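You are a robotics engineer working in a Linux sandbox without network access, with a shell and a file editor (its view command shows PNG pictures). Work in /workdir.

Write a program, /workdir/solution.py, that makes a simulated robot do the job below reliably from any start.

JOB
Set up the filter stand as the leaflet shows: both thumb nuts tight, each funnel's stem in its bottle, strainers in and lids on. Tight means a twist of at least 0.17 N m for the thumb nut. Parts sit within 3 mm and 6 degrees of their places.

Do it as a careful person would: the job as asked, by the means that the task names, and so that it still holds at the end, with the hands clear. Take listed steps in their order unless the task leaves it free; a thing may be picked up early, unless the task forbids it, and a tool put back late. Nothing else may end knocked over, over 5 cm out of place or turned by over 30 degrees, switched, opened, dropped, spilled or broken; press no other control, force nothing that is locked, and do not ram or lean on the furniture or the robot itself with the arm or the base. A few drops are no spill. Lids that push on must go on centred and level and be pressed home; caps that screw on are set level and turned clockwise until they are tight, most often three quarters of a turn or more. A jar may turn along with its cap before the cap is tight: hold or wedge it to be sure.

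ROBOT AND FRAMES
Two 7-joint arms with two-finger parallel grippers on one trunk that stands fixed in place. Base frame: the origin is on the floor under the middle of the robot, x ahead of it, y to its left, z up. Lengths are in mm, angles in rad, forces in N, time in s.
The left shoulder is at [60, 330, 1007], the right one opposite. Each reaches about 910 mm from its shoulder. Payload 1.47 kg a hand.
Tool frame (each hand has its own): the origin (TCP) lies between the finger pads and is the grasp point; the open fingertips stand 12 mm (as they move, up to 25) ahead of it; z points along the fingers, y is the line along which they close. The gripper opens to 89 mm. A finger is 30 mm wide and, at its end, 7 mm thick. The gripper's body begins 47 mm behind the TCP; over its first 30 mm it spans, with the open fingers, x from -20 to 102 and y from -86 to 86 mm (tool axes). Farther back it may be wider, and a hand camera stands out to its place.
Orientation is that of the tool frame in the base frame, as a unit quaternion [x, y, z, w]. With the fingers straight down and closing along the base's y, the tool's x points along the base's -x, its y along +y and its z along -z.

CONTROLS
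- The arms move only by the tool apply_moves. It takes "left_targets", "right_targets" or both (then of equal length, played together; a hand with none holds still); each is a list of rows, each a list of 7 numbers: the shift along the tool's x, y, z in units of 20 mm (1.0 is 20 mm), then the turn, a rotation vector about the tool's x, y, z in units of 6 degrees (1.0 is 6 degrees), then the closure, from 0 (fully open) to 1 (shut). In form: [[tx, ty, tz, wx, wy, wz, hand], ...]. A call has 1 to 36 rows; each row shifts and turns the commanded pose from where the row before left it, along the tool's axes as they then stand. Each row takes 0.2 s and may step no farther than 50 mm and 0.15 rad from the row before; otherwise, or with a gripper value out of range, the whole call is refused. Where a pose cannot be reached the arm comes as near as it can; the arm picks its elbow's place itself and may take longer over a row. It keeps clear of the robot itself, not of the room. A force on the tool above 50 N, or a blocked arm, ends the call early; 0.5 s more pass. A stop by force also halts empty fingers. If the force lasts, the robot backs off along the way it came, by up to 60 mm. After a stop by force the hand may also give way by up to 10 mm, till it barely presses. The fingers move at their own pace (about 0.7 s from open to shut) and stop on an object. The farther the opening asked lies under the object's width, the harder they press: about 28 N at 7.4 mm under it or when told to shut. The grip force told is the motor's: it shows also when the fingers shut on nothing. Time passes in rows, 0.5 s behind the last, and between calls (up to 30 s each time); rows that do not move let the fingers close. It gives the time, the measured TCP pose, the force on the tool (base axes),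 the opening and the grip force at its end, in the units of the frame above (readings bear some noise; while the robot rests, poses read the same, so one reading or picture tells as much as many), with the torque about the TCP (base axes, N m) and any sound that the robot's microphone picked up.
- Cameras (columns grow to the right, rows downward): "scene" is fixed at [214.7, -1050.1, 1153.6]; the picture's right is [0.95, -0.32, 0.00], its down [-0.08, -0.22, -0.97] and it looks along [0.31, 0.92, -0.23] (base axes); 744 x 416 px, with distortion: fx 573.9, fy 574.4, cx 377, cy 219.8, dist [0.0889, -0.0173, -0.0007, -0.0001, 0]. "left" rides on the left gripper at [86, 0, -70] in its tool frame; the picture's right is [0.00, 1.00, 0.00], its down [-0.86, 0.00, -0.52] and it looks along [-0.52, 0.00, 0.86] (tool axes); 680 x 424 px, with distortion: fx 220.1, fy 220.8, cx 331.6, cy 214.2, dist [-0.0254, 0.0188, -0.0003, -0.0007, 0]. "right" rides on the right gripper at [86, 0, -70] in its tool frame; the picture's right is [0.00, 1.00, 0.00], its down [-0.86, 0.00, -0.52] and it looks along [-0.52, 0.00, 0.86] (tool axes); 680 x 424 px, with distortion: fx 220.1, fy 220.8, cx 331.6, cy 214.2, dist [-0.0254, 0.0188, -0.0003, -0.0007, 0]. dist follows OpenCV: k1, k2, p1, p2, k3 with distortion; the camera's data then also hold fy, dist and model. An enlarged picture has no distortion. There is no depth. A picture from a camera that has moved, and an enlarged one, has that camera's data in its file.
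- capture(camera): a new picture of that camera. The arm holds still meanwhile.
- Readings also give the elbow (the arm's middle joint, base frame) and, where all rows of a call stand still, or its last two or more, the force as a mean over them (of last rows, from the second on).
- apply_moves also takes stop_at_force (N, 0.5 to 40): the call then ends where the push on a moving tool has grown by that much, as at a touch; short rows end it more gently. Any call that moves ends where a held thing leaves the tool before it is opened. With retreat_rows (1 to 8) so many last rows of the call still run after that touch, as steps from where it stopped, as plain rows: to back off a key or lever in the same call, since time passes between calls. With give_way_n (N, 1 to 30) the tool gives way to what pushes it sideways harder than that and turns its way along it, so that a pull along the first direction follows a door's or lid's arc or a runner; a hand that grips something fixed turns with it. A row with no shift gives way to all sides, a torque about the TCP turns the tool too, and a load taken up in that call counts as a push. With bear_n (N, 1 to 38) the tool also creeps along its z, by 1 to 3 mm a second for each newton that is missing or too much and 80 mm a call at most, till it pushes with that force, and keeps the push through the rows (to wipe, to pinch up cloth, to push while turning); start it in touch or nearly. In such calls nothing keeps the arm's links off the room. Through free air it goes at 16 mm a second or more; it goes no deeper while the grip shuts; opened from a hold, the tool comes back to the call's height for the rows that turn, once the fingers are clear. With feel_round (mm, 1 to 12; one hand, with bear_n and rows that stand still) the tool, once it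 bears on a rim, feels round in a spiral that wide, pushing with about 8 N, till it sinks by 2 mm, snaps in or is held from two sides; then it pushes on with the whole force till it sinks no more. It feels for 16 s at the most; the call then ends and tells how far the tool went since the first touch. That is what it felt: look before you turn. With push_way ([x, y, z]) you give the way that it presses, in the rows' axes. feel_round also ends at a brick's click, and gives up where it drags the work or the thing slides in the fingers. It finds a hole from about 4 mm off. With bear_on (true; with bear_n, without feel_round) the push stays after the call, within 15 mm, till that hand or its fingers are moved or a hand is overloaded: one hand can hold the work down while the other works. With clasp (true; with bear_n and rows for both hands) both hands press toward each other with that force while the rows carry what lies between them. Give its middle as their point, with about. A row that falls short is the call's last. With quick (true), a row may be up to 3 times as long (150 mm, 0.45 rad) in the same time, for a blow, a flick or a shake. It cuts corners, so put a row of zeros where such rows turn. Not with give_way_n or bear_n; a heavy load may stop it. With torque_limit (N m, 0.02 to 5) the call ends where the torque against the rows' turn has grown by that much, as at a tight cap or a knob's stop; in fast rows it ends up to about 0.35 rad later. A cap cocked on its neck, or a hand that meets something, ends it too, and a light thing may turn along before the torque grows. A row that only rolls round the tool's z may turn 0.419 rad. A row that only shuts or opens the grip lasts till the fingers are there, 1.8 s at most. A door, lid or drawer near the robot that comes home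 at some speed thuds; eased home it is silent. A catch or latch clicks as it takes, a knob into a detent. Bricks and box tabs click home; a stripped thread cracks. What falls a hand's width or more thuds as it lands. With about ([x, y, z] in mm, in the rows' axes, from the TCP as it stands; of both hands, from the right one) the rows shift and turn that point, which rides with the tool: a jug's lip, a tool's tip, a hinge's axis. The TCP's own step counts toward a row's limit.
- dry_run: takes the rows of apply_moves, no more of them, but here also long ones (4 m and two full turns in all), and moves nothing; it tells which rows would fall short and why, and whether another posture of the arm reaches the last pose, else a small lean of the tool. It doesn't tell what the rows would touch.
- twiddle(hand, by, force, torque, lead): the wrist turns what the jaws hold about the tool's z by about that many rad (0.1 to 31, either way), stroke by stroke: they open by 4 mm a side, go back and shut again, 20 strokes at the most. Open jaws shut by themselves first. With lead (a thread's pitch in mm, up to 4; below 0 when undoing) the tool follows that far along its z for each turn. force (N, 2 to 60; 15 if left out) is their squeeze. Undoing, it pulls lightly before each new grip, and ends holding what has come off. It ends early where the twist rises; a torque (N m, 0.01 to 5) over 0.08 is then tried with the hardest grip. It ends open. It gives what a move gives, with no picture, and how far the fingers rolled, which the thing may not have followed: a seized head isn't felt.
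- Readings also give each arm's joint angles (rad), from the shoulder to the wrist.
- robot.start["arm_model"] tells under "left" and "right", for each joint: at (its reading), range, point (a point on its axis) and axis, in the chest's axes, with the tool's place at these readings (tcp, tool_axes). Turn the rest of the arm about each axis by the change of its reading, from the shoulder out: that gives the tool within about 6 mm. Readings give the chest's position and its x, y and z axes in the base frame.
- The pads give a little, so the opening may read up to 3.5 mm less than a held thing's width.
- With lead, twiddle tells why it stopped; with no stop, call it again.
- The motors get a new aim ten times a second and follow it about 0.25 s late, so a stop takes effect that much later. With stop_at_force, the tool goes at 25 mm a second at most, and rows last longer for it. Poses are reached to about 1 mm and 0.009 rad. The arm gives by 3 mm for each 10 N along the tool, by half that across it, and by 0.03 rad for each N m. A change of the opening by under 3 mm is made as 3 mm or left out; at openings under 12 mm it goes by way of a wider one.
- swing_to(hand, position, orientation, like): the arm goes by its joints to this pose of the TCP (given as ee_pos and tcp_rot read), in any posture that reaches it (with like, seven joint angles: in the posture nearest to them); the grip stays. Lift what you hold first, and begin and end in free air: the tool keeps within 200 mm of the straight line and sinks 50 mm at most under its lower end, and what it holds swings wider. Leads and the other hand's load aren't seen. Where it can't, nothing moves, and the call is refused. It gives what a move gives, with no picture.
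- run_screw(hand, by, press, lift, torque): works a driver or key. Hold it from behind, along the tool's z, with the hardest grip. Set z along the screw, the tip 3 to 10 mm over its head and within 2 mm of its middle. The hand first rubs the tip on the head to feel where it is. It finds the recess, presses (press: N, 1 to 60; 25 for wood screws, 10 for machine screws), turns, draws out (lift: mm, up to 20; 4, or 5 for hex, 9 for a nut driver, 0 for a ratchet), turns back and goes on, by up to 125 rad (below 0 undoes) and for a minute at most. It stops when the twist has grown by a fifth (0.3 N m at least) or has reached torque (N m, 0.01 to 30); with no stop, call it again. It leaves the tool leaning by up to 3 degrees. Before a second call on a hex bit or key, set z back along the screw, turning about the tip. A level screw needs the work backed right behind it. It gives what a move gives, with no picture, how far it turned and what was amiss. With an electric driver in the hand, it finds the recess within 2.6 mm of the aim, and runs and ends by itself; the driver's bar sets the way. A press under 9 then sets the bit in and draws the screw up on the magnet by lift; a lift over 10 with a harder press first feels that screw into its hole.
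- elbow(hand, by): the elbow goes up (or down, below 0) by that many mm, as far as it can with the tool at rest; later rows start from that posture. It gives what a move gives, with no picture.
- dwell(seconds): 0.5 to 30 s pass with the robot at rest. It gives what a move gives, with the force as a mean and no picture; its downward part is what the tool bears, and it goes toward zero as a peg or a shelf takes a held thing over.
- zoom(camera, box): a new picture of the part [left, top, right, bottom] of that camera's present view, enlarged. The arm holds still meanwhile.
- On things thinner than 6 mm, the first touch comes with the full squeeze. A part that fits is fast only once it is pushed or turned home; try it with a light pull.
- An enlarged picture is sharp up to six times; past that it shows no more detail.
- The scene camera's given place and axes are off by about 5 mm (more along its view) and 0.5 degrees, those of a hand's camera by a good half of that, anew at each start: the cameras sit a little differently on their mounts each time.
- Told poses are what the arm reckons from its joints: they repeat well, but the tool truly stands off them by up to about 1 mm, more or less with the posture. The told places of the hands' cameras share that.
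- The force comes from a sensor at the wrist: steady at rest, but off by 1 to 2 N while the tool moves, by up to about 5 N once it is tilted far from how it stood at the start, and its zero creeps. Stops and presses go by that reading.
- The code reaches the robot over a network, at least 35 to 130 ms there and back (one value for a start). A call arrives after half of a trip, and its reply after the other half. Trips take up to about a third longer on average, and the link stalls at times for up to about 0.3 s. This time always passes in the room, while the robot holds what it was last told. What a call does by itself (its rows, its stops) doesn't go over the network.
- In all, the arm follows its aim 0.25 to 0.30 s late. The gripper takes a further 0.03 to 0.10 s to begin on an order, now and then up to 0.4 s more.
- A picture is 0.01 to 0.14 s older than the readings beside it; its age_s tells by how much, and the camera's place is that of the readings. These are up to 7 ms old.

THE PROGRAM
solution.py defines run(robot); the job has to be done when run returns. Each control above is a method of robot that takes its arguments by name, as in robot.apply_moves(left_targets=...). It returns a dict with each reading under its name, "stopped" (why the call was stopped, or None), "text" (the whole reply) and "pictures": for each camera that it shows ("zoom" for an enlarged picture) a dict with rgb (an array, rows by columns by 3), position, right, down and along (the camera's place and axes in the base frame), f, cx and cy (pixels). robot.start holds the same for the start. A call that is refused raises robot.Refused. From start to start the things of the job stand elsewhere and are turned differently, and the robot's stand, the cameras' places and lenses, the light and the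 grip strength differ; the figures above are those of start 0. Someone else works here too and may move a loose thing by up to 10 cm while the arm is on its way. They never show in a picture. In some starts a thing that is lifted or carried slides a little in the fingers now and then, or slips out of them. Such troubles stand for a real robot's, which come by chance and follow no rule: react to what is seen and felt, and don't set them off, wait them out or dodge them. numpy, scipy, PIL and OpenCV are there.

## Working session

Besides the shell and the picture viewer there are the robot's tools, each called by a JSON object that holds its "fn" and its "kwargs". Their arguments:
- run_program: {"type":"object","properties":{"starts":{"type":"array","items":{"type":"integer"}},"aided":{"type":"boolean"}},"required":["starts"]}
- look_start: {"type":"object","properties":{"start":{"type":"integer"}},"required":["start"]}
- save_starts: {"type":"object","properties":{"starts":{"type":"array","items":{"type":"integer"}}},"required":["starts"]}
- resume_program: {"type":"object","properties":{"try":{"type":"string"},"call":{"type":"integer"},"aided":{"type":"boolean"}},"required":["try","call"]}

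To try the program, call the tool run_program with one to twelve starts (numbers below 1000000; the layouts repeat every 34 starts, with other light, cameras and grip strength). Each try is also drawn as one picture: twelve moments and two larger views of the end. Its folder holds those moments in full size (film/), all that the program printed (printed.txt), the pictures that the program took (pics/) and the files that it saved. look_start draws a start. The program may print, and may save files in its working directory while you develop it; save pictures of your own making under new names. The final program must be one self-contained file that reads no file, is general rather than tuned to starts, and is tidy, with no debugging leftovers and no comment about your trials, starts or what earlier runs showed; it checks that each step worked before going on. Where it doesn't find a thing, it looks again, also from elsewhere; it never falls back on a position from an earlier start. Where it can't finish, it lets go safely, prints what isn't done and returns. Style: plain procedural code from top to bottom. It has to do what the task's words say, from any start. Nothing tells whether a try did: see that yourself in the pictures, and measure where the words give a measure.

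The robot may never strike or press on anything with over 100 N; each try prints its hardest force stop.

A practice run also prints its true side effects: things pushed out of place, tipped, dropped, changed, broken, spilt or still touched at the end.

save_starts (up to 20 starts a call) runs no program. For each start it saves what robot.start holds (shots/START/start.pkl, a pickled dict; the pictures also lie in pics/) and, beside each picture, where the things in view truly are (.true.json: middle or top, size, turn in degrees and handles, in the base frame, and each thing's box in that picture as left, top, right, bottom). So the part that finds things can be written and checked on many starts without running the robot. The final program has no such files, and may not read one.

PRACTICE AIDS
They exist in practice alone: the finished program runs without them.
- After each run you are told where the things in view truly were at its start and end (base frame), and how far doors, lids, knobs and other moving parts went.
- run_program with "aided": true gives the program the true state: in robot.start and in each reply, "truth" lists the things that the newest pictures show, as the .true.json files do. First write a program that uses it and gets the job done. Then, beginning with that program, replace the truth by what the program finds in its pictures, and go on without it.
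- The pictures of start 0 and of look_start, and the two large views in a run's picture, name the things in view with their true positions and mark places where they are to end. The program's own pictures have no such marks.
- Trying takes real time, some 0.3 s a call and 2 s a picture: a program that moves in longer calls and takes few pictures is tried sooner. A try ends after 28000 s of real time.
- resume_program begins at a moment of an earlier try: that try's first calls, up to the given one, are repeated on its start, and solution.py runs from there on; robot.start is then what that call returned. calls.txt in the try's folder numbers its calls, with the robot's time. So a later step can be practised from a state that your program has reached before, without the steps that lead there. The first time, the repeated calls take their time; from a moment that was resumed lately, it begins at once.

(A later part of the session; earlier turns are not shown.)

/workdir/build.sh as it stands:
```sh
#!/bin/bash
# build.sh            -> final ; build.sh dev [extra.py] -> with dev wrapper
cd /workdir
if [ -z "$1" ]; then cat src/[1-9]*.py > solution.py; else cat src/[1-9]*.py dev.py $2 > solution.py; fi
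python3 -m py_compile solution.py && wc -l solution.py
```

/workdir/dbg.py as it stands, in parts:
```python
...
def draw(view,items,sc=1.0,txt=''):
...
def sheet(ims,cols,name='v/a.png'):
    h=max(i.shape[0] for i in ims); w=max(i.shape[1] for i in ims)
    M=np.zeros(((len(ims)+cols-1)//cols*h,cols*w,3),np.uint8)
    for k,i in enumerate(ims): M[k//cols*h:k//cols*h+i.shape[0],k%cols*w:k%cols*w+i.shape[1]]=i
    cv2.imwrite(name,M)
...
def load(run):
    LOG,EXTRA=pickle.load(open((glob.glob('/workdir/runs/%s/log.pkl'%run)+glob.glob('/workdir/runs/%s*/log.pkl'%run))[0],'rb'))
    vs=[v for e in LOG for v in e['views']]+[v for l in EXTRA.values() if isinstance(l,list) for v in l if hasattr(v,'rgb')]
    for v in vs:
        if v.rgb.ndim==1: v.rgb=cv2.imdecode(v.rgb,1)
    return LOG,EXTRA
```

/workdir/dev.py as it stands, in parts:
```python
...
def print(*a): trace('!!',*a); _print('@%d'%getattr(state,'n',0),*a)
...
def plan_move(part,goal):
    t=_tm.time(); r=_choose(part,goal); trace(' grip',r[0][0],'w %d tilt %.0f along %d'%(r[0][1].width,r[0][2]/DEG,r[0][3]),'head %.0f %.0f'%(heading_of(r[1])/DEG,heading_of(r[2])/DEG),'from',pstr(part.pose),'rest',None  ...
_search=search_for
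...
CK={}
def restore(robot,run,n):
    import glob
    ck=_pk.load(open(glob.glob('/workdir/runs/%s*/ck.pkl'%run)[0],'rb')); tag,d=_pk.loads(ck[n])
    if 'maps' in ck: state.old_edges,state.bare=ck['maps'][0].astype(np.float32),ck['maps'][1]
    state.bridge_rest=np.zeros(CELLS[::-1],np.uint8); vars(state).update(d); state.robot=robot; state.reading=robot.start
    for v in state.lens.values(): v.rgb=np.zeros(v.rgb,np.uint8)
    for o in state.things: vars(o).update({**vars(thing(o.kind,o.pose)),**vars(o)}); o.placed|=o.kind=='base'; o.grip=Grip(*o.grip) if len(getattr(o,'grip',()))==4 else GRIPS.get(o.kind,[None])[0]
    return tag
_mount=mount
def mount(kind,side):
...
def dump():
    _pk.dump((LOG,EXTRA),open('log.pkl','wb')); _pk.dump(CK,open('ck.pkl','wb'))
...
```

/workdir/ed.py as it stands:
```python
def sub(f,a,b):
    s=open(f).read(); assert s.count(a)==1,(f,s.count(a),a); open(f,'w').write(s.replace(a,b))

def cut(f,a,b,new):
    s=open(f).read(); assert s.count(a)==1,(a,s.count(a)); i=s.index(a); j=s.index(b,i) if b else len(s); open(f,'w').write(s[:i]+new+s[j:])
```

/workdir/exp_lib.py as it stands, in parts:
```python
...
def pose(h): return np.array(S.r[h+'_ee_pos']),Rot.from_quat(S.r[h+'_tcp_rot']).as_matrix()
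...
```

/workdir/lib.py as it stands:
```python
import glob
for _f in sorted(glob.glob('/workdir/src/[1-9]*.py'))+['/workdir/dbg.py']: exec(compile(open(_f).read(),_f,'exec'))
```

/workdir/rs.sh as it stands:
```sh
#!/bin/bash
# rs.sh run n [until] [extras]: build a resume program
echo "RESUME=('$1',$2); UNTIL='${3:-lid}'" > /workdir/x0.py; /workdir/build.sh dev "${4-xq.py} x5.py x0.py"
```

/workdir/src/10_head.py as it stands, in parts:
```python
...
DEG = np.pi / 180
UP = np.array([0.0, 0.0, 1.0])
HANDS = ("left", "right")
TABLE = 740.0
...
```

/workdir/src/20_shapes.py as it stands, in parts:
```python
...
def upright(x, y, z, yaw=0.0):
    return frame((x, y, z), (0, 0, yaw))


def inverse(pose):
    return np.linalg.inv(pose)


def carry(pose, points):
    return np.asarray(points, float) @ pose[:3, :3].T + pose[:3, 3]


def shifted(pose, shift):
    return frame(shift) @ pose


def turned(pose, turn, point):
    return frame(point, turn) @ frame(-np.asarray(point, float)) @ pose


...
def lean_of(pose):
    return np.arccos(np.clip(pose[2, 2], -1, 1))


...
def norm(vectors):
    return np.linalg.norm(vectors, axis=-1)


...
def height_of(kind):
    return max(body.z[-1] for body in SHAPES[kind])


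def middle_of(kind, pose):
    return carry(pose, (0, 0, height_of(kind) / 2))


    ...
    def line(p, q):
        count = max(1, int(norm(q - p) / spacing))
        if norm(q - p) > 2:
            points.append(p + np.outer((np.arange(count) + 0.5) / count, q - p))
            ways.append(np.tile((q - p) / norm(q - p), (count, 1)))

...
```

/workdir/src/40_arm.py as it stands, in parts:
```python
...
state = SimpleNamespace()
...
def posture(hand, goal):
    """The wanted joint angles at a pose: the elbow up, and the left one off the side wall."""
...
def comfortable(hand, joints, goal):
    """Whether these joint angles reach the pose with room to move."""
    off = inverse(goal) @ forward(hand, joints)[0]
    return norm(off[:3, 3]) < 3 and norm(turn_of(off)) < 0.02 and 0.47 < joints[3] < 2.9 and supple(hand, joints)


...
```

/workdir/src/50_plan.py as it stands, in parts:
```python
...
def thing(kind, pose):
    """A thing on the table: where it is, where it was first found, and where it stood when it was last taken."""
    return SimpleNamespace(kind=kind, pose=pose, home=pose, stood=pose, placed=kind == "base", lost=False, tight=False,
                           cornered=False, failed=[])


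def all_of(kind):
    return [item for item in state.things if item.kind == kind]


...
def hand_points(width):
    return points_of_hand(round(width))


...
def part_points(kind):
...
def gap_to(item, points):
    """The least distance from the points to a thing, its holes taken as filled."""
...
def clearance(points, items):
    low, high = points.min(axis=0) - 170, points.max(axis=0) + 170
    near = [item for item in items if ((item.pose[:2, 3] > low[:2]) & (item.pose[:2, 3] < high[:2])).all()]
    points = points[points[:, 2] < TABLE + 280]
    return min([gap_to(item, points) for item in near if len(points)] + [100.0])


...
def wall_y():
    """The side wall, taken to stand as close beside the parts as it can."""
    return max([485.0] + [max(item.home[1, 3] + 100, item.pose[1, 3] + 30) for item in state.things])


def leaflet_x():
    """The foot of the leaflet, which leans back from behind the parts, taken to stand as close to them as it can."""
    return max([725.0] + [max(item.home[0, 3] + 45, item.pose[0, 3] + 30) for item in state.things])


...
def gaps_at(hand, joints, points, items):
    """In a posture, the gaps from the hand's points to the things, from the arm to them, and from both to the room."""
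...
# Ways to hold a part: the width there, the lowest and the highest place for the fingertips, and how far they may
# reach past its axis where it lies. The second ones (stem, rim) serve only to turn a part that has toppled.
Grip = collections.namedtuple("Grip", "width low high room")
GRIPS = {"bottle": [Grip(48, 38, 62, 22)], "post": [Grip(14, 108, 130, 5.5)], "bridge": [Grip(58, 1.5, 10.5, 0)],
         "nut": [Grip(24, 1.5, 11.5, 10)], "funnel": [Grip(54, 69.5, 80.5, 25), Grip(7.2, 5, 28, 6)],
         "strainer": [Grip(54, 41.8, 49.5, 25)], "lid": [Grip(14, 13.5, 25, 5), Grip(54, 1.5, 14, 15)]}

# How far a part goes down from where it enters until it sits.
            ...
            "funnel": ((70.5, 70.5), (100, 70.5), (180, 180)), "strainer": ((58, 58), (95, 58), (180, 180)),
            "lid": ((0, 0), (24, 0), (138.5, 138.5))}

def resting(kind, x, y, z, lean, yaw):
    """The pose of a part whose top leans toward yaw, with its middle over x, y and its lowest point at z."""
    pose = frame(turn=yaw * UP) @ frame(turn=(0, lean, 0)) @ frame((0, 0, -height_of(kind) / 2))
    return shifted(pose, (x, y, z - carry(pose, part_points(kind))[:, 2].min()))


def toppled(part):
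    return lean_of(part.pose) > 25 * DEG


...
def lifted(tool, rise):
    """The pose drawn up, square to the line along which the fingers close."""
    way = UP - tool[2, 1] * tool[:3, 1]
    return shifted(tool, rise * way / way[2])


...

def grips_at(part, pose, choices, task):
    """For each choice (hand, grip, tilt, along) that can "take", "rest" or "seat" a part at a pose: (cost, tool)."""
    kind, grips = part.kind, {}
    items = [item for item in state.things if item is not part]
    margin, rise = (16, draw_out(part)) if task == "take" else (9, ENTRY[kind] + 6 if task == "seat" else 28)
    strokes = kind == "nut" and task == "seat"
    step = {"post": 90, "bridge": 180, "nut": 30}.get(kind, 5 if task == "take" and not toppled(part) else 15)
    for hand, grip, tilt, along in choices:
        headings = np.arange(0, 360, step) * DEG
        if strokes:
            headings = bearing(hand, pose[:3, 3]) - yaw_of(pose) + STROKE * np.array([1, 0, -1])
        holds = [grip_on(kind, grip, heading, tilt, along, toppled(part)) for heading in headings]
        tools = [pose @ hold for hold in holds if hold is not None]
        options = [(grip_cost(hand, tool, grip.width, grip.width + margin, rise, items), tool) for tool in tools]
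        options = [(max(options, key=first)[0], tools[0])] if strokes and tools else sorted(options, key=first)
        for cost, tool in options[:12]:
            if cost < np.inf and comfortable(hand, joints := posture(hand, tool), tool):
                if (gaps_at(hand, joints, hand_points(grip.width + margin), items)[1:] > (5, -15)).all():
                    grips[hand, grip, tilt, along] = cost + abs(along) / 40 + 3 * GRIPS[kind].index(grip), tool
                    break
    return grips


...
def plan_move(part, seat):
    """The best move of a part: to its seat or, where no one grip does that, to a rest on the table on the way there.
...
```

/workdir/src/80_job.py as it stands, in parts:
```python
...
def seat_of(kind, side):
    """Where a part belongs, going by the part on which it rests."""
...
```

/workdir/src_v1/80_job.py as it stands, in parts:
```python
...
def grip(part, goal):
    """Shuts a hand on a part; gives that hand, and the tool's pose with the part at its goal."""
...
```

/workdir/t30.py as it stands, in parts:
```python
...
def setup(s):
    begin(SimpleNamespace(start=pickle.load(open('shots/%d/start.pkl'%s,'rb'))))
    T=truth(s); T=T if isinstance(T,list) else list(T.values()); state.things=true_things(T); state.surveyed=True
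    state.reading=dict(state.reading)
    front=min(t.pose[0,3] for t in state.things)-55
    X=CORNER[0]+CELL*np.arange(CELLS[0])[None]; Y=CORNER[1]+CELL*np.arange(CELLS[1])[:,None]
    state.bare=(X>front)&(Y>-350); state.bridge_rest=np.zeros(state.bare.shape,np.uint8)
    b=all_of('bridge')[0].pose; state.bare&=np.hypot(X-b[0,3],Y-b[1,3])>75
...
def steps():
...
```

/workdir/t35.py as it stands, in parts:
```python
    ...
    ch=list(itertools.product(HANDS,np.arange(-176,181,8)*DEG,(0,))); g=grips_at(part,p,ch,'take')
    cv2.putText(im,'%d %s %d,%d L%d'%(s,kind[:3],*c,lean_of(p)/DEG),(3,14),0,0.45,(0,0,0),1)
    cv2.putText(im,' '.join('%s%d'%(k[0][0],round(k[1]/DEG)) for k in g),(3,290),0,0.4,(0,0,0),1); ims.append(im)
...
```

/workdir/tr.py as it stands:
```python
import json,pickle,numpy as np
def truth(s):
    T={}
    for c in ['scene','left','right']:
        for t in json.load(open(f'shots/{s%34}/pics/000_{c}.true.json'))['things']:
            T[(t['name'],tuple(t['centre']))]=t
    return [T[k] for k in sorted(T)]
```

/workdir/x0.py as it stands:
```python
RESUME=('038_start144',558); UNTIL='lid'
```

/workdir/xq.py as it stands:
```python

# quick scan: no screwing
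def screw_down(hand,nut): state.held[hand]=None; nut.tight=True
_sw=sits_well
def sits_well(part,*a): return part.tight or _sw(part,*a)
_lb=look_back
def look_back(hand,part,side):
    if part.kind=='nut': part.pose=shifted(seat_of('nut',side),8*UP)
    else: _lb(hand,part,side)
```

View /workdir/v/a.png

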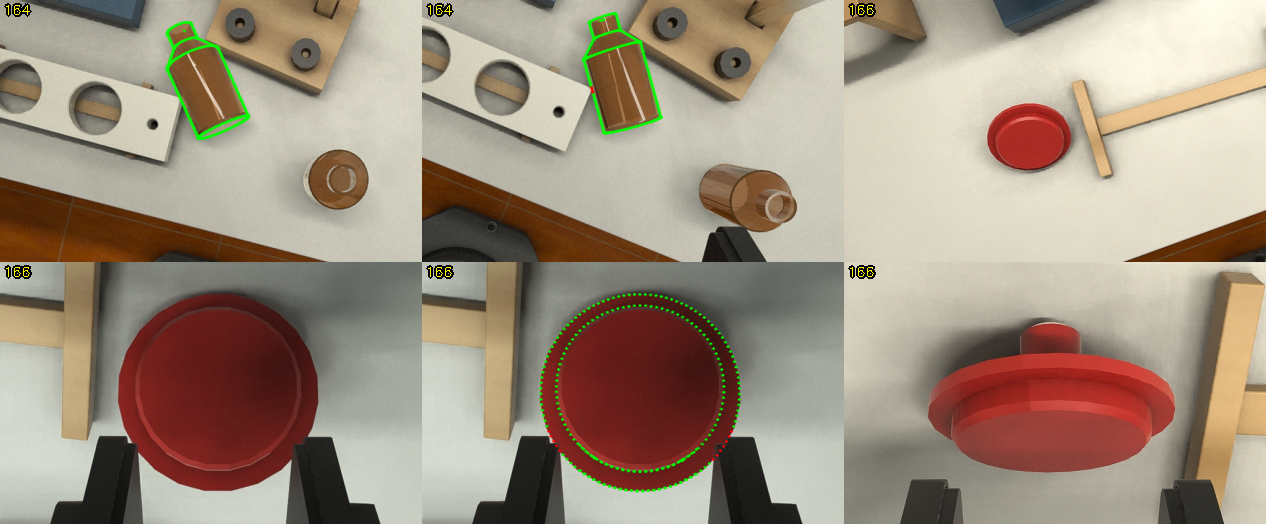

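```bash
cd /workdir && cat t34.py; cat x4.py | head -30; grep -h "^@.*found" runs/0[2-4]*/printed.txt | awk '{print $3, int(($NF+10)/20)*20}' | sort | uniq -c | tr '\n' ';'
```

```text
# coverage of toppled poses
exec(open('t30.py').read().split("if __name__")[0])
import collections
C=collections.Counter(); rs=np.random.default_rng(int(sys.argv[2]) if len(sys.argv)>2 else 0); FAILS=[]
for s in eval(sys.argv[1]):
    setup(s); out=[]; t0=time.time(); front=min(t.pose[0,3] for t in state.things)-55
    for h in HANDS: put(h,PARK[h],88)
    for part,seat in steps():
        if part.kind not in('funnel','strainer') or part.pose[2,3]>TABLE+5: continue
        for mode in 'LU':
            items=[i for i in state.things if i is not part]
            for _ in range(100):
                a=rs.uniform(0,6.3); r=rs.uniform(10,45) if mode=='L' else rs.uniform(60,130); x,y=part.home[:2,3]+r*np.array([np.cos(a),np.sin(a)])
                p=resting(part.kind,x,y,TABLE,(180 if mode=='U' else 70.5 if part.kind=='funnel' else 58)*DEG,rs.uniform(0,6.3))
                if clearance(carry(p,part_points(part.kind)),items)>3 and x>front+25 and x<front+420 and y<wall_y()-20: break
            part.pose=p; r=''; t1=time.time()
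            try:
                for k in range(4):
                    ch,pick,place,rest=plan_move(part,seat); r+='%s%s%d'%(ch[0][0],'*'*(ch[1].width<50),round(ch[2]/DEG))+simulate(part,ch,pick,place,rest)
                    h=ch[0]; up=within_reach(h,lifted(place,60),633); put(h,up,63,follow(h,joints_of(h),up,6))
                    if rest is None: break
                    part.pose=rest; r+='>'
                else: raise Trouble()
                C[mode,'!' if '!' in r else 'ok%d'%k]+=1
            except Trouble: r+='FAIL(%d,%d)'%(x,y); C[mode,'fail']+=1; FAILS.append((s,part.kind,p,[SimpleNamespace(**vars(i)) for i in items]))
            out.append('%s%s:%s[%.0f]'%(part.kind[0],mode,r,time.time()-t1))
    print(s,*out,flush=True)
print(sorted(C.items())); pickle.dump(FAILS,open('fails%s.pkl'%sys.argv[1].replace(',','_'),'wb'))

# resume from a drop dataset run: search what moved, then do the job (with xq.py: no screwing)
DATA={'021_start24':326,'021_start25':234,'021_start26':229,'021_start27':215,'022_start28':204,'022_start29':157,'022_start30':168,'022_start23':177}
def run(robot):
    try:
        def near(r):
            tag,d=_pk.loads(_pk.load(open('/workdir/runs/%s/ck.pkl'%r,'rb'))[DATA[r]]); return abs(float(open('/workdir/runs/%s/calls.txt'%r).read().strip().split('\n')[-1].split()[1])-robot.start['time'])
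        r=min(DATA,key=near); restore(robot,r,DATA[r]); _print('from',r)
        _,EX=_pk.load(open('/workdir/runs/%s/log.pkl'%r,'rb')); B=EX['survey'][:16]
        for a,b in zip(EX['lost'],B): b.pose=b.told@inverse(a.told)@a.pose; b.rgb=cv2.imdecode(b.rgb,1)
        colour,edges=from_above(B,TABLE); before=EX.get('before',EX['dropped'])
        areas,_=ndimage.label((abs(edges) < 0.3) & (colour != 0).any(axis=2) & (colour.min(axis=2) > -0.6)); state.bare=areas==np.bincount(areas[areas>0]).argmax()
        state.old_edges=np.max([abs(from_above([without(view, before)], TABLE + 10)[1]) for view in B], axis=0)
        T=[(NAMES[t['name']],np.array(t['centre']),t['tilt']) for t in EX['truth'] if t['name'] in NAMES]; del EX,B
        _print([(k,c.astype(int).tolist(),t) for k,c,t in T if t>3])
        for o in state.things: o.failed=[]
        if r.startswith('022') or r=='021_start24':
            for o in state.things: o.lost=o.kind in ENTRY and not any(k==o.kind and t<20 and norm(c[:2]-o.pose[:2,3])<12 for k,c,t in T)
            for o in list(state.things):
                if o.lost:
                    if not search_for(o): o.pose=shifted(o.pose,(0,0,-900)); o.lost=False
        checkpoint(('job',))
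        far = 1 if all_of("base")[0].pose[0, 0] > 0 else -1
        for kind in ("bottle", "post", "bridge", "nut", "funnel", "strainer", "lid"):
            for order in (1, -1)[:COUNTS[kind]]:
                try: mount(kind,order*far)
                except Trouble as t: print('FAILED',t); return
        park(state.busy); print('done')
    finally: dump()
      1 a 0;      1 base 0;      7 bottle 0;     21 bottle 100;     13 bottle 80;      8 bridge 0;      1 funnel 0;      3 funnel 180;     11 funnel 80;      4 lid 0;     12 lid 140;      9 nut 0;      4 post 100;     17 strainer 0;      3 strainer 180;     16 strainer 60;      1 swing_to 0;
```

```bash
cd /workdir && cat > t48.py <<'EOF'
# drop samples (rolled until contact); saves them for coverage tests
exec(open('t30.py').read().split("if __name__")[0])
rs=np.random.default_rng(5); S=[]
def add_block():
    n=all_of('nut'); p=all_of('post'); mn=(n[0].pose+n[1].pose)[:2,3]/2; mp=(p[0].pose+p[1].pose)[:2,3]/2
    d=(mp-mn)/norm(mp-mn); state.things.append(thing('block',upright(*(mn+25*d),TABLE,np.arctan2(d[1],d[0])-np.pi/2)))
for s in range(34):
    setup(s); add_block(); front=min(t.pose[0,3] for t in state.things)-55; lx=front+450
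    for part,seat in steps():
        k=part.kind
        if k in('bridge',): continue
        items=[i for i in state.things if i is not part]
        def free_at(p):
            pts=carry(p,part_points(k)); return clearance(pts,items)>0.5 and pts[:,0].max()<lx and pts[:,1].max()<wall_y()+5 and middle_of(k,p)[0]>front+10
        for n in range(3 if k=='bottle' else 2):
            lean={'bottle':90,'post':90,'nut':(0,90)[n%2],'lid':138.5,'funnel':(70.5,70.5,180)[rs.integers(3)],'strainer':(58,58,180)[rs.integers(3)]}[k]*DEG
            for tr in range(400):
                a=rs.uniform(0,6.3); r=rs.uniform(10,60+tr/3); x,y=part.home[:2,3]+r*np.array([np.cos(a),np.sin(a)]); yaw=rs.uniform(0,6.3)
                p=resting(k,x,y,TABLE,lean,yaw)
                if free_at(p): break
            sg=rs.choice([-1,1])
            if k=='bottle' or (k=='nut' and lean):
                for i in range(int(rs.uniform(0,80))):
                    q=shifted(p,sg*p[:3,1])
                    if not free_at(q): break
                    p=q
            elif k in('funnel','strainer') and lean<3:
                for i in range(int(rs.uniform(0,60))):
                    q=turned(p,sg*DEG*UP,p[:3,3])
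                    if not free_at(q): break
                    p=q
            S.append((s,k,p,part.home,seat,[SimpleNamespace(**{**vars(i)}) for i in items],state.bare.copy() if False else None))
pickle.dump(S,open('drops.pkl','wb')); print(len(S))
EOF
python3 t48.py; cat > t49.py <<'EOF'
# pick coverage on drop samples: t49.py part/parts kinds [file with overrides]
exec(open('t30.py').read().split("if __name__")[0])
import collections
S=pickle.load(open('drops.pkl','rb')); a,b=map(int,sys.argv[1].split('/')); kinds=sys.argv[2].split(','); C=collections.Counter(); F=[]; cur=None
if len(sys.argv)>3: exec(sys.argv[3])
only=set(eval(sys.argv[4])) if len(sys.argv)>4 else None
def load_sample(i):
    global cur
    s,k,p,home,seat,items,_=S[i]
    if s!=cur: setup(s); cur=s
    part=thing(k,home); part.pose=p; state.things=items+[part]; return part,seat
def picks_for(part):
    grips = GRIPS[part.kind][:None if toppled(part) else 1]
    tilts = np.arange(-176, 180, 8) if toppled(part) else np.arange(0, 60, 8)
    return grips_at(part,part.pose,list(itertools.product(HANDS,grips,tilts*DEG,(0,))),'take')
if __name__=='__main__':
  for i in range(a,len(S),b):
    if S[i][1] not in kinds or (only and i not in only): continue
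    part,seat=load_sample(i); ok=bool(picks_for(part)); key=(part.kind,round(lean_of(part.pose)/DEG)); C[key+('n',)]+=1
    if not ok: C[key+('fail',)]+=1; F.append(i)
  print(sorted(C.items()),F,'%.0fs'%time.process_time())
EOF
(timeout 570 python3 t49.py 0/2 bottle,nut,post,lid,funnel,strainer > v/o1.txt 2>&1 &); timeout 570 python3 t49.py 1/2 bottle,nut,post,lid,funnel,strainer; sleep 8; cat v/o1.txt
```

```text
884
[(('bottle', 90, 'fail'), 3), (('bottle', 90, 'n'), 102), (('funnel', 70, 'fail'), 7), (('funnel', 70, 'n'), 46), (('funnel', 71, 'n'), 1), (('funnel', 180, 'n'), 21), (('lid', 138, 'n'), 64), (('lid', 139, 'n'), 4), (('nut', 90, 'fail'), 30), (('nut', 90, 'n'), 68), (('post', 90, 'fail'), 39), (('post', 90, 'n'), 68), (('strainer', 58, 'fail'), 3), (('strainer', 58, 'n'), 34), (('strainer', 180, 'fail'), 1), (('strainer', 180, 'n'), 34)] [7, 11, 33, 53, 63, 91, 111, 115, 117, 119, 137, 139, 163, 169, 195, 219, 227, 241, 245, 247, 267, 269, 279, 297, 319, 345, 349, 351, 371, 373, 375, 377, 379, 397, 399, 423, 427, 431, 449, 451, 453, 475, 477, 481, 501, 507, 527, 529, 531, 553, 557, 561, 579, 607, 615, 631, 633, 635, 651, 657, 661, 665, 685, 687, 689, 691, 711, 729, 737, 739, 773, 787, 789, 791, 801, 815, 819, 839, 841, 845, 865, 867, 869] 149s
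[(('bottle', 90, 'fail'), 2), (('bottle', 90, 'n'), 102), (('funnel', 70, 'fail'), 5), (('funnel', 70, 'n'), 40), (('funnel', 180, 'n'), 28), (('lid', 138, 'n'), 65), (('lid', 139, 'n'), 3), (('nut', 0, 'fail'), 22), (('nut', 0, 'n'), 68), (('post', 90, 'fail'), 43), (('post', 90, 'n'), 68), (('strainer', 58, 'fail'), 5), (('strainer', 58, 'n'), 47), (('strainer', 180, 'n'), 21)] [6, 8, 36, 58, 60, 84, 86, 110, 118, 136, 138, 162, 164, 192, 214, 216, 218, 246, 266, 292, 294, 318, 322, 344, 346, 348, 370, 372, 374, 376, 378, 382, 396, 398, 400, 422, 428, 430, 448, 450, 454, 474, 476, 478, 482, 484, 502, 504, 506, 526, 538, 558, 584, 608, 630, 632, 650, 658, 660, 662, 668, 682, 686, 708, 736, 738, 756, 760, 772, 786, 788, 790, 798, 812, 814, 840, 866] 157s
```

```bash
cd /workdir && for d in runs/01[7-9]_* runs/02[016]_* runs/03[3478]_* runs/04[0-2]_*; do l=$(grep -hE "out of the fingers|not where it was|did not shut|found " $d/printed.txt 2>/dev/null | head -4 | sed -E 's/With an? //; s/: the [a-z]+ is//; s/@[0-9]+ //; s/ of the fingers.//; s/ where it was seen.//' | tr '\n' '|' | cut -c1-130); [ -n "$l" ] && echo "${d#runs/} $l"; done
```

```text
017_start1 funnel: the fingers did not shut on the funnel.|
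017_start7 bottle out|
018_start11 found bottle [ 484.34 -301.81  740.  ] r[0. 0. 0.]|strainer out|found strainer [576.12 197.73 778.  ] r[0. 0. 0.]|
019_start18 bottle out|found bottle [ 739.55 -287.84  740.  ] r[0. 0. 0.]|
019_start20 lid out|found lid [468.83 379.61 740.  ] r[0. 0. 0.]|
021_start24 gen strainer the strainer is not where it was seen|
026_start46 bottle not|found bottle [ 618. -302.  787.] lean 0|
026_start50 bottle out|found bottle [ 522. -249.  764.] lean 90|found bottle [ 522. -249.  761.] lean 88|found bottle [ 522. -249.  761.] lean
033_start101 bottle out|found bottle [ 344. -151.  764.] lean 90|found bottle [ 318. -139.  764.] lean 90|
033_start114 bottle out|found bottle [ 615. -315.  764.] lean 90|found bottle [ 615. -315.  762.] lean 90|bridge out|
033_start118 strainer out|found strainer [732. 168. 766.] lean 0|
034_start137 strainer out|found strainer [713.  69. 757.] lean 58|
034_start138 bottle out|found bottle [ 462. -203.  787.] lean 1|
034_start139 bottle not|found bottle [ 412. -135.  786.] lean 0|
037_start140 strainer out|found strainer [661. 306. 767.] lean 0|
037_start142 bridge out|found bridge [383. 165. 745.] lean 6|found bridge [383. 165. 744.] lean 7|found bridge [383. 165. 744.] lean 7|
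037_start143 found lid [670. 397. 751.] lean 1|
038_start144 found strainer [761.  25. 766.] lean 0|found strainer [761.  25. 767.] lean 0|found strainer [761.  25. 766.] lean 0|found straine
041_start156 strainer out|found strainer [434. 440. 757.] lean 58|
041_start158 bottle not|found bottle [508.  80. 787.] lean 0|
041_start159 lid not|found lid [336. 407. 752.] lean 1|
041_start160 bottle out|found bottle [ 533. -200.  764.] lean 90|found bottle [ 529. -180.  764.] lean 90|bridge out|
041_start161 bottle: the fingers did not shut on the bottle.|found bottle [ 777. -176.  786.] lean 0|
042_start163 funnel not|found funnel [685. 449. 757.] lean 71|funnel out|found funnel [583. -97. 878.] lean 1|
042_start164 bottle out|found bottle [533. -31. 764.] lean 89|found bottle [533. -31. 764.] lean 90|found bottle [533. -31. 763.] lean 90|
042_start166 funnel not|found funnel [803. 424. 758.] lean 71|lid out|found lid [508. 125. 755.] lean 138|
```

```bash
cd /workdir && cat > t50.py <<'EOF'
# plan drawings of samples
import sys; ids=eval(sys.argv[1]); sys.argv=['x','0/1','none']
exec(open('t49.py').read().split("if __name__=='__main__':\n  for")[0])
def plot(part,txt,extra=()):
    im=np.full((200,200,3),255,np.uint8); c=middle_of(part.kind,part.pose)[:2]
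    f=lambda P:np.c_[100-(P[:,1]-c[1])*0.6,100-(P[:,0]-c[0])*0.6].astype(np.int32)
    for t in sorted(state.things,key=lambda t:t.pose[2,3]+height_of(t.kind)):
        h=min(1,(t.pose[2,3]+height_of(t.kind)-TABLE)/170); cv2.fillPoly(im,[cv2.convexHull(f(carry(t.pose,part_points(t.kind))))],(0,0,255) if t is part else (int(220-200*h),)*3)
    for P in extra: cv2.polylines(im,[cv2.convexHull(f(P))],True,(255,0,0),1)
    cv2.line(im,*map(tuple,f(np.array([[leaflet_x(),-900],[leaflet_x(),900]])).tolist()),(0,160,0)); cv2.line(im,*map(tuple,f(np.array([[0,wall_y()],[1200,wall_y()]])).tolist()),(0,160,0))
    cv2.putText(im,'%s %d,%d'%(txt,*c),(2,194),0,0.4,(255,0,0)); cv2.rectangle(im,(0,0),(199,199),0); return im
if __name__=='__main__':
    ims=[]
    for i in ids:
        if S[i][1] in('nut','post'): continue
        part,seat=load_sample(i); ims.append(plot(part,'%d %s'%(i,part.kind[:3])))
    sheet(ims,7)
EOF
python3 t50.py "[7, 11, 33, 53, 63, 91, 111, 115, 117, 119, 137, 139, 163, 169, 195, 219, 227, 241, 245, 247, 267, 269, 279, 297, 319, 345, 349, 351, 371, 373, 375, 377, 379, 397, 399, 423, 427, 431, 449, 451, 453, 475, 477, 481, 501, 507, 527, 529, 531, 553, 557, 561, 579, 607, 615, 631, 633, 635, 651, 657, 661, 665, 685, 687, 689, 691, 711, 729, 737, 739, 773, 787, 789, 791, 801, 815, 819, 839, 841, 845, 865, 867, 869,6, 8, 36, 58, 60, 84, 86, 110, 118, 136, 138, 162, 164, 192, 214, 216, 218, 246, 266, 292, 294, 318, 322, 344, 346, 348, 370, 372, 374, 376, 378, 382, 396, 398, 400, 422, 428, 430, 448, 450, 454, 474, 476, 478, 482, 484, 502, 504, 506, 526, 538, 558, 584, 608, 630, 632, 650, 658, 660, 662, 668, 682, 686, 708, 736, 738, 756, 760, 772, 786, 788, 790, 798, 812, 814, 840, 866]"
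```

```text
(no output)
```

View /workdir/v/a.png

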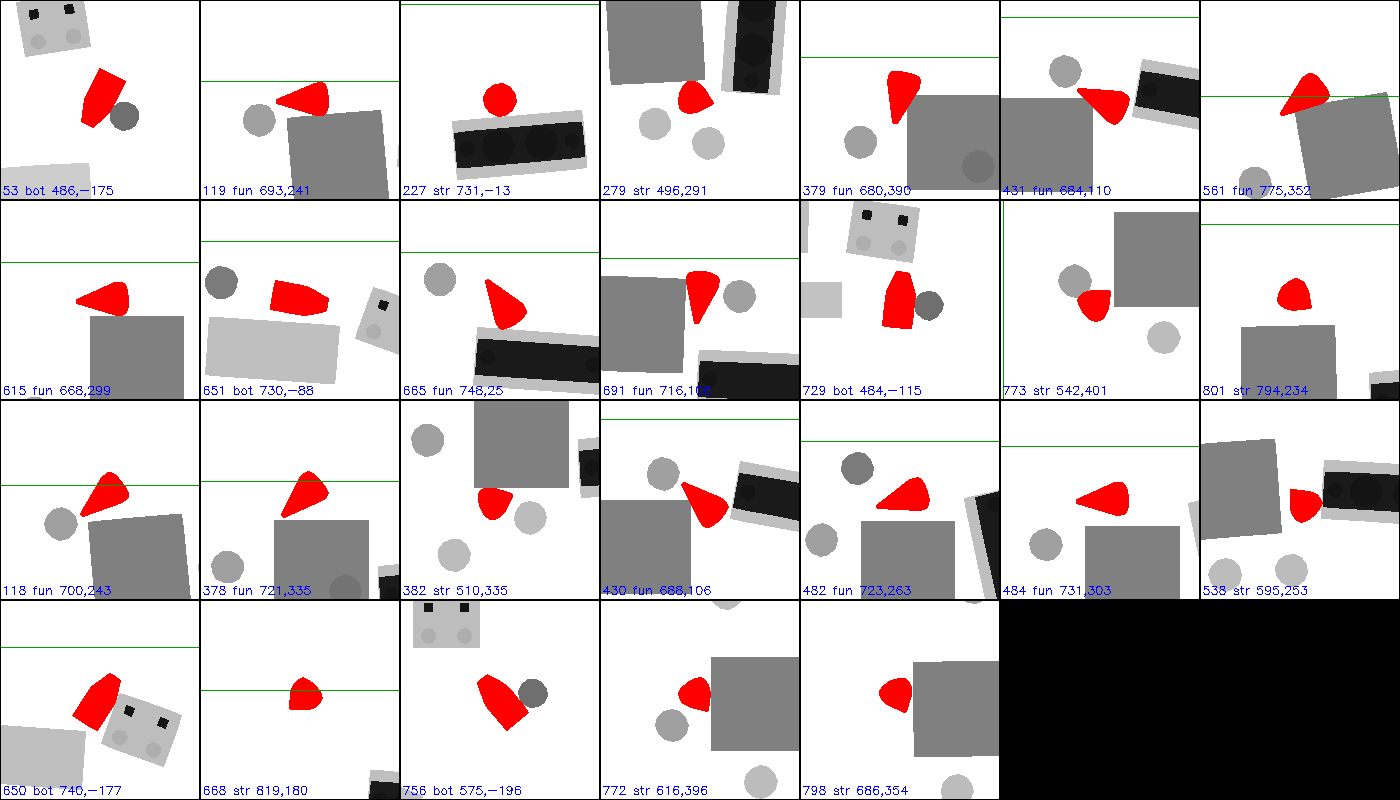

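```bash
cd /workdir && python3 - <<'EOF'
from ed import sub
sub('src/50_plan.py','''# reach past its axis where it lies. The second ones (stem, rim) serve only to turn a part that has toppled.
Grip = collections.namedtuple("Grip", "width low high room")
GRIPS = {"bottle": [Grip(48, 38, 62, 22)], "post": [Grip(14, 108, 130, 5.5)], "bridge": [Grip(58, 1.5, 10.5, 0)],
         "nut": [Grip(24, 1.5, 11.5, 10)], "funnel": [Grip(54, 69.5, 80.5, 25), Grip(7.2, 5, 28, 6)],
         "strainer": [Grip(54, 41.8, 49.5, 25)], "lid": [Grip(14, 13.5, 25, 5), Grip(54, 1.5, 14, 15)]}
''','''# reach past its axis where it lies. All but the first serve only to shift or turn a part that has toppled.
Grip = collections.namedtuple("Grip", "width low high room")
GRIPS = {"bottle": [Grip(48, 38, 62, 22), Grip(48, 4, 20, 22), Grip(22.6, 79.5, 90.5, 20)],
         "post": [Grip(14, 108, 130, 5.5), Grip(14, 60, 80, 5.5), Grip(14, 5, 35, 5.5)],
         "bridge": [Grip(58, 1.5, 10.5, 0)], "nut": [Grip(24, 1.5, 11.5, 10)],
         "funnel": [Grip(54, 69.5, 80.5, 25), Grip(7.2, 5, 28, 6)], "strainer": [Grip(54, 41.8, 49.5, 25)],
         "lid": [Grip(14, 13.5, 25, 5), Grip(54, 1.5, 14, 15)]}
''')
sub('src/50_plan.py','"lid": ((0, 0), (24, 0), (138.5, 138.5))}','"lid": ((0, 0), (30, 0), (55, 0), (138.5, 138.5))}')
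sub('src/50_plan.py','''            if cost < np.inf and comfortable(hand, joints := posture(hand, tool), tool):
                if (gaps_at(hand, joints, hand_points(grip.width + margin), items)[1:] > (5, -15)).all():
                    grips''','''            if cost < np.inf and fits_round(kind, pose, tool, points):
                joints = posture(hand, tool)
                if comfortable(hand, joints, tool) and (gaps_at(hand, joints, points, items)[1:] > (5, -15)).all():
                    grips''')
sub('src/50_plan.py','''        for cost, tool in options[:12]:
''','''        points = hand_points(grip.width + margin)
        for cost, tool in options[:12]:
''')
sub('src/50_plan.py','''def grips_at(''','''def fits_round(kind, pose, tool, points):
    """Whether the points of the open hand pass a part on their way down to a grip on it."""
    swept = np.vstack([carry(lifted(tool, rise), points) for rise in (0, 8, 16, 24)])
    return gap_to(thing(kind, pose), swept) > 1


def grips_at(''')
EOF
cat > t51.py <<'EOF'
from lib import *
import sys,pickle,glob
src=open('dev.py').read(); exec(src[src.index('def restore'):src.index('_mount=mount')].replace('_pk','pickle'))
for run,n,kind,side in eval(sys.argv[1]):
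    ck=pickle.load(open(glob.glob('runs/%s*/ck.pkl'%run)[0],'rb')); n=min(k for k in ck if k!='maps' and k>=n)
    print(restore(SimpleNamespace(start={}),run,n),n)
    part=[s for s in all_of(kind) if not s.placed and toppled(s)][0]; seat=seat_of(kind,side)
    for k in range(3):
        t=time.time(); ch,pick,place,rest=plan_move(part,seat)
        print(ch[0],ch[1],'tilt %.0f'%(ch[2]/DEG),'z',pick[:3,2].round(2),place[:3,2].round(2),'rest',rest is not None and (rest[:3,3].round(),round(lean_of(rest)/DEG),round(lean_of(place@inverse(pick)@part.pose)/DEG)),'%.0fs'%(time.time()-t))
        if rest is None: break
        part.pose=rest
EOF
python3 t51.py "[('042_start164',109,'bottle',1),('042_start166',731,'lid',1)]"; grep "=====" runs/042_start164/trace.txt runs/042_start166/trace.txt | grep -E "bottle|lid" | cut -c1-70;  grep "== search" runs/042_start164/trace.txt runs/042_start166/trace.txt | head -30 | cut -c1-75 | sed -n '1,4p;15,18p'
```

```text
('search', 'bottle') 109
right Grip(width=48, low=4, high=20, room=22) tilt 96 z [-0.07  0.27 -0.96] [ 0.09 -0.05 -0.99] rest (array([ 520., -217.,  764.]), 90, 90) 6s
right Grip(width=48, low=38, high=62, room=22) tilt 56 z [-0.48  0.28 -0.83] [ 0.83 -0.01 -0.56] rest False 2s
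('search', 'lid') 732
right Grip(width=54, low=1.5, high=14, room=15) tilt -136 z [-0.03 -0.   -1.  ] [ 0.04  0.   -1.  ] rest (array([ 449., -120.,  765.]), 138, 138) 24s
left Grip(width=54, low=1.5, high=14, room=15) tilt -96 z [ 0.68  0.   -0.74] [ 0.57  0.33 -0.75] rest (array([ 480., -120.,  740.]), 0, 55) 19s
left Grip(width=14, low=13.5, high=25, room=5) tilt 0 z [ 0.  0. -1.] [ 0.  0. -1.] rest False 4s
runs/042_start164/trace.txt:===== bottle 1 @39 real 40 cpu 6 rss 316
runs/042_start164/trace.txt:===== bottle -1 @98 real 121 cpu 17 rss 31
runs/042_start166/trace.txt:===== bottle -1 @45 real 43 cpu 6 rss 333
runs/042_start166/trace.txt:===== bottle 1 @64 real 71 cpu 9 rss 333
runs/042_start166/trace.txt:===== lid -1 @666 real 1186 cpu 52 rss 333
runs/042_start166/trace.txt:===== lid 1 @690 real 1225 cpu 56 rss 333
runs/042_start164/trace.txt:== search @55 bottle [487.1  -55.02 860.13] r[0
runs/042_start164/trace.txt:== search @66 bottle [497.31 -60.   763.49] r[-
runs/042_start164/trace.txt:== search @98 bottle [497.01 -60.02 764.1 ] r[-
runs/042_start164/trace.txt:== search @109 bottle [497.23 -60.03 763.5 ] r[
runs/042_start166/trace.txt:== search @514 funnel [676.63 419.48 740.  ] r[
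runs/042_start166/trace.txt:== search @704 lid [557.29 187.66 927.13] r[-3.
runs/042_start166/trace.txt:== search @732 lid [498.74 125.48 765.2 ] r[ -6
runs/042_start166/trace.txt:== search @748 lid [498.31 126.6  765.09] r[ -3
```

```bash
cd /workdir && (timeout 570 python3 t49.py 0/2 bottle,post,lid,funnel,strainer > v/o1.txt 2>&1 &); timeout 570 python3 t49.py 1/2 bottle,post,lid,funnel,strainer; sleep 15; cat v/o1.txt
```

```text
[(('bottle', 90, 'n'), 102), (('funnel', 70, 'fail'), 7), (('funnel', 70, 'n'), 46), (('funnel', 71, 'n'), 1), (('funnel', 180, 'n'), 21), (('lid', 138, 'fail'), 1), (('lid', 138, 'n'), 64), (('lid', 139, 'n'), 4), (('post', 90, 'fail'), 11), (('post', 90, 'n'), 68), (('strainer', 58, 'fail'), 3), (('strainer', 58, 'n'), 34), (('strainer', 180, 'fail'), 1), (('strainer', 180, 'n'), 34)] [7, 111, 119, 155, 227, 269, 279, 319, 371, 379, 397, 431, 527, 561, 615, 631, 657, 665, 691, 773, 787, 801, 815] 191s
[(('bottle', 90, 'n'), 102), (('funnel', 70, 'fail'), 5), (('funnel', 70, 'n'), 40), (('funnel', 180, 'n'), 28), (('lid', 138, 'n'), 65), (('lid', 139, 'n'), 3), (('post', 90, 'fail'), 17), (('post', 90, 'n'), 68), (('strainer', 58, 'fail'), 5), (('strainer', 58, 'n'), 47), (('strainer', 180, 'n'), 21)] [58, 84, 110, 118, 294, 318, 372, 378, 382, 396, 422, 430, 476, 482, 484, 526, 538, 630, 632, 658, 668, 760, 772, 786, 788, 798, 814] 197s
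```

```bash
cd /workdir && cat x5.py; ./rs.sh 042_start164 98 post
```

```text
def run(robot):
    try:
        _print(restore(robot,*RESUME))
        for o in state.things:
            o.failed=[]
            if o.placed and o.kind=='bridge': o.pose=upright(*o.pose[:2,3],892.5,yaw_of(o.pose))
        far = 1 if all_of("base")[0].pose[0, 0] > 0 else -1
        for kind in ("bottle", "post", "bridge", "nut", "funnel", "strainer", "lid"):
            for order in (1, -1)[:COUNTS[kind]]:
                if any(o.placed and o.side==order*far for o in all_of(kind)): continue
                try: mount(kind,order*far)
                except Trouble as t: print('FAILED',t); return
            if kind==UNTIL: break
        park(state.busy); print('done')
    finally: dump()
1829 solution.py
```

{"fn": "resume_program", "kwargs": {"try": "042_start164", "call": 98}}

```text
start 164: the program ran to its end; ended at 313 s after 113 calls; force stops 0; side effects: none; picture: runs/043_start164/film.png
truly, at the start (base frame, mm): filter stand base middle [613.0, 147.0, 752.0], turned -91.0 degrees; funnel bridge middle [484.0, 88.0, 756.0], turned -90.0 degrees; square post middle [626.0, -60.0, 831.0], turned -98.0 degrees; catch bottle middle [475.0, -163.0, 786.0], turned 34.0 degrees; plastic funnel middle [726.0, 197.0, 781.0], turned -93.0 degrees; cone strainer middle [701.0, 510.0, 765.0], turned 127.0 degrees; strainer lid middle [536.0, 402.0, 754.0], turned 177.0 degrees; square post middle [617.0, -120.0, 831.0], turned -98.0 degrees; catch bottle middle [482.0, -67.0, 786.0], turned 63.0 degrees; plastic funnel middle [786.0, 350.0, 781.0], turned 102.0 degrees; cone strainer middle [543.0, 479.0, 765.0], turned -104.0 degrees; strainer lid middle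 [504.0, 264.0, 754.0], turned -170.0 degrees; thumb nut middle [579.0, -54.0, 772.0], turned -98.0 degrees; thumb nut middle [571.0, -113.0, 772.0], turned -98.0 degrees; bridge rest middle [484.0, 88.0, 745.0], turned -90.0 degrees; post block middle [600.0, -87.0, 756.0], turned -98.0 degrees
truly, at the end (base frame, mm): filter stand base middle [613.0, 147.0, 752.0], turned -91.0 degrees; funnel bridge middle [483.0, 90.0, 756.0], turned -91.0 degrees; square post middle [614.0, 235.0, 831.0], turned -1.0 degrees; catch bottle middle [614.0, 183.0, 804.0], turned 38.0 degrees; plastic funnel middle [726.0, 197.0, 781.0], turned -93.0 degrees; cone strainer middle [701.0, 510.0, 765.0], turned 127.0 degrees; strainer lid middle [536.0, 402.0, 754.0], turned 177.0 degrees; square post middle [612.0, 59.0, 831.0], turned -1.0 degrees; catch bottle middle [613.0, 112.0, 804.0], turned 49.0 degrees; plastic funnel middle [786.0, 350.0, 781.0], turned 102.0 degrees; cone strainer middle [543.0, 479.0, 765.0], turned -104.0 degrees; strainer lid middle [504.0, 264.0, 754.0], turned -170.0 degrees; thumb nut middle [581.0, -54.0, 772.0], turned -99.0 degrees; thumb nut middle [571.0, -113.0, 772.0], turned -98.0 degrees; tube connector middle [470.0, -363.0, 746.0], turned 180.0 degrees; tube connector middle [507.0, -341.0, 746.0], turned 180.0 degrees
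('search', 'bottle')
@109 found bottle [533. -31. 764.] lean 90
@129 found bottle [ 566. -237.  763.] lean 90
@211 done
```

```bash
cd /workdir && ./rs.sh 042_start166 732 lid
```

```text
1829 solution.py
```

{"fn": "resume_program", "kwargs": {"try": "042_start166", "call": 732}}

```text
start 166: the program ran to its end; ended at 1440 s after 126 calls; force stops 0; side effects: none; picture: runs/044_start166/film.png
truly, at the start (base frame, mm): filter stand base middle [630.0, 8.0, 752.0], turned -87.0 degrees; funnel bridge middle [493.0, 62.0, 755.0], turned -75.0 degrees; square post middle [751.0, -202.0, 831.0], turned -127.0 degrees; catch bottle middle [565.0, -300.0, 786.0], turned -55.0 degrees; plastic funnel middle [675.0, 420.0, 781.0], turned 170.0 degrees; cone strainer middle [631.0, 292.0, 803.0], turned -89.0 degrees; strainer lid middle [535.0, 259.0, 754.0], turned 27.0 degrees; square post middle [715.0, -250.0, 831.0], turned -127.0 degrees; catch bottle middle [590.0, -180.0, 786.0], turned 164.0 degrees; plastic funnel middle [764.0, 104.0, 781.0], turned -159.0 degrees; cone strainer middle [875.0, 232.0, 765.0], turned 68.0 degrees; strainer lid middle [445.0, 261.0, 754.0], turned 136.0 degrees; thumb nut middle [714.0, -174.0, 772.0], turned -127.0 degrees; thumb nut middle [677.0, -222.0, 772.0], turned -127.0 degrees; tube connector middle [507.0, -441.0, 746.0], turned 180.0 degrees; tube connector middle [470.0, -463.0, 746.0], turned 180.0 degrees
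truly, at the end (base frame, mm): filter stand base middle [630.0, 8.0, 752.0], turned -87.0 degrees; funnel bridge middle [629.0, 8.0, 899.0], turned -87.0 degrees; square post middle [634.0, -79.0, 831.0], turned -177.0 degrees; catch bottle middle [628.0, 45.0, 804.0], turned 57.0 degrees; plastic funnel middle [628.0, 45.0, 878.0], turned -124.0 degrees; cone strainer middle [632.0, -27.0, 904.0], turned -147.0 degrees; strainer lid middle [631.0, -27.0, 938.0], turned 20.0 degrees; square post middle [625.0, 96.0, 831.0], turned -90.0 degrees; catch bottle middle [632.0, -27.0, 804.0], turned -173.0 degrees; plastic funnel middle [631.0, -26.0, 878.0], turned 152.0 degrees; cone strainer middle [627.0, 44.0, 904.0], turned 34.0 degrees; strainer lid middle [568.0, 161.0, 755.0], turned -9.0 degrees; thumb nut middle [634.0, -79.0, 911.0], turned -84.0 degrees; thumb nut middle [625.0, 96.0, 911.0], turned -86.0 degrees; funnel rack middle [672.0, 252.0, 779.0], turned -89.0 degrees; tube connector middle [470.0, -463.0, 746.0], turned 180.0 degrees
('search', 'lid')
@740 found lid [508. 127. 754.] lean 137
@752 With a lid: the lid is out of the fingers.
@778 found lid [570. 160. 754.] lean 137
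@778 With a lid: no grip reaches the lid and its place.
@786 found lid [570. 160. 755.] lean 137
@786 With a lid: no grip reaches the lid and its place.
@794 found lid [570. 160. 756.] lean 137
@794 With a lid: no grip reaches the lid and its place.
@802 found lid [570. 160. 755.] lean 137
@802 With a lid: no grip reaches the lid and its place.
@810 found lid [570. 160. 756.] lean 136
@810 With a lid: no grip reaches the lid and its place.
@818 found lid [570. 160. 754.] lean 137
@818 With a lid: no grip reaches the lid and its place.
@826 found lid [570. 160. 755.] lean 137
@826 With a lid: no grip reaches the lid and its place.
@834 found lid [570. 160. 755.] lean 137
@834 With a lid: no grip reaches the lid and its place.
@842 found lid [570. 160. 755.] lean 137
@842 With a lid: no grip reaches the lid and its place.
@850 found lid [570. 160. 754.] lean 137
@850 With a lid: no grip reaches the lid and its place.
@858 found lid [570. 160. 754.] lean 137
@858 With a lid: no grip reaches the lid and its place.
@858 FAILED a lid could not be put in its place
```

```bash
cd /workdir && awk '/@740/,/#753/' runs/044_start166/trace.txt | cut -c1-235 | sed -E 's/ T \[[^]]*\]//; s/ Ey.*J \[[^]]*\]//' | head -28; python3 - <<'EOF'
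from lib import *
LOG,_=load('044_start166'); ims=[]
for i,e in enumerate(LOG):
    if e['views'][-1].n<=778: ims.append(draw(e['views'][-1],[(e['kind'],e['result'][0],e['others'])] if i%2 else [],0.5,'%d @%d'%(i,e['views'][-1].n)))
sheet(ims[1:9]+ims[-4:],4)
EOF
```

```text
  match0 @740 lid [508. 126.] s 0.46 (array([508., 127., 754.]), 137) 1s
  match1 @740 lid [508. 127.] s 0.45 (array([508., 127., 754.]), 137) 1s
!! found lid [508. 127. 754.] lean 137
 grip right w 54 tilt -136 along 0 head -178 -0 from [499.14 126.85 763.68] r[ -4.1  136.81  -2.77] rest [ 448.81 -120.    764.56] r[-168.32    0.     63.77] 14.3s
   #741 1276s travel l 2 [427.9, 196.1, 1060.7] F [-0.5, 1.4, -0.6] w 88.3 0.1 
   #742 1277s swing l 0 [477.3, 258.5, 1236.2] F [0.3, 1.3, -0.5] w 88.3 0.1 
   #743 1278s swing l 0 [494.8, 283.7, 1394.9] F [-0.3, 1.3, -0.2] w 88.3 0.0 
   #744 1280s travel l 2 [479.5, 300.5, 1399.8] F [-0.1, 1.4, 0.0] w 88.3 0.0 
   #745 1285s travel r 26 [492.9, 130.9, 827.3] F [0.8, 0.2, -0.3] w 70.1 0.0 
  fit2 @746 seen_loose lid [498.96 128.17 763.68] r[ -4.5  136.79  -2.62] d [-0.2  1.3  0. ] s 0.61 w 0.44
  fit3 @746 seen_loose lid [499.06 128.17 763.89] r[ -4.31 138.81  -2.31] d [-0.1  1.3  0.2] s 0.63 w 0.48
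   #747 1287s take r 2 [493.9, 130.4, 808.3] F [0.8, -0.2, 0.1] w 70.1 0.0 
   #748 1289s take r 8 [494.6, 128.3, 775.9] F [0.7, 0.0, -0.5] w 70.1 0.0 
  fit4 @749 seen_loose lid [499.12 128.28 763.68] r[ -5.25 136.76  -2.32] d [0.2 0.1 0. ] s 0.44 w 0.33
  fit5 @749 seen_loose lid [498.64 128.27 763.9 ] r[ -4.68 135.65  -2.11] d [-0.3  0.1  0.2] s 0.50 w 0.38
   #750 1291s set_opening r 4 [494.5, 128.3, 776.1] F [0.6, 0.1, -0.4] w 52.8 16.5 
   #751 1292s move_on r 3 [494.5, 128.4, 793.7] F [0.5, 0.4, -0.8] w 52.8 16.0 
   #752 1294s travel r 32 [491.7, 112.4, 898.0] F [0.7, 0.0, 0.1] w 46.1 0.0 ['heard: thud', 'stopped in row 6 (right hand): the held thing left the tool; the commanded
!! With a lid: the lid is out of the fingers.
   #753 1295s set_opening r 2 [492.1, 112.2, 898.2] F [0.9, -0.2, -0.5] w 51.8 0.1 
```

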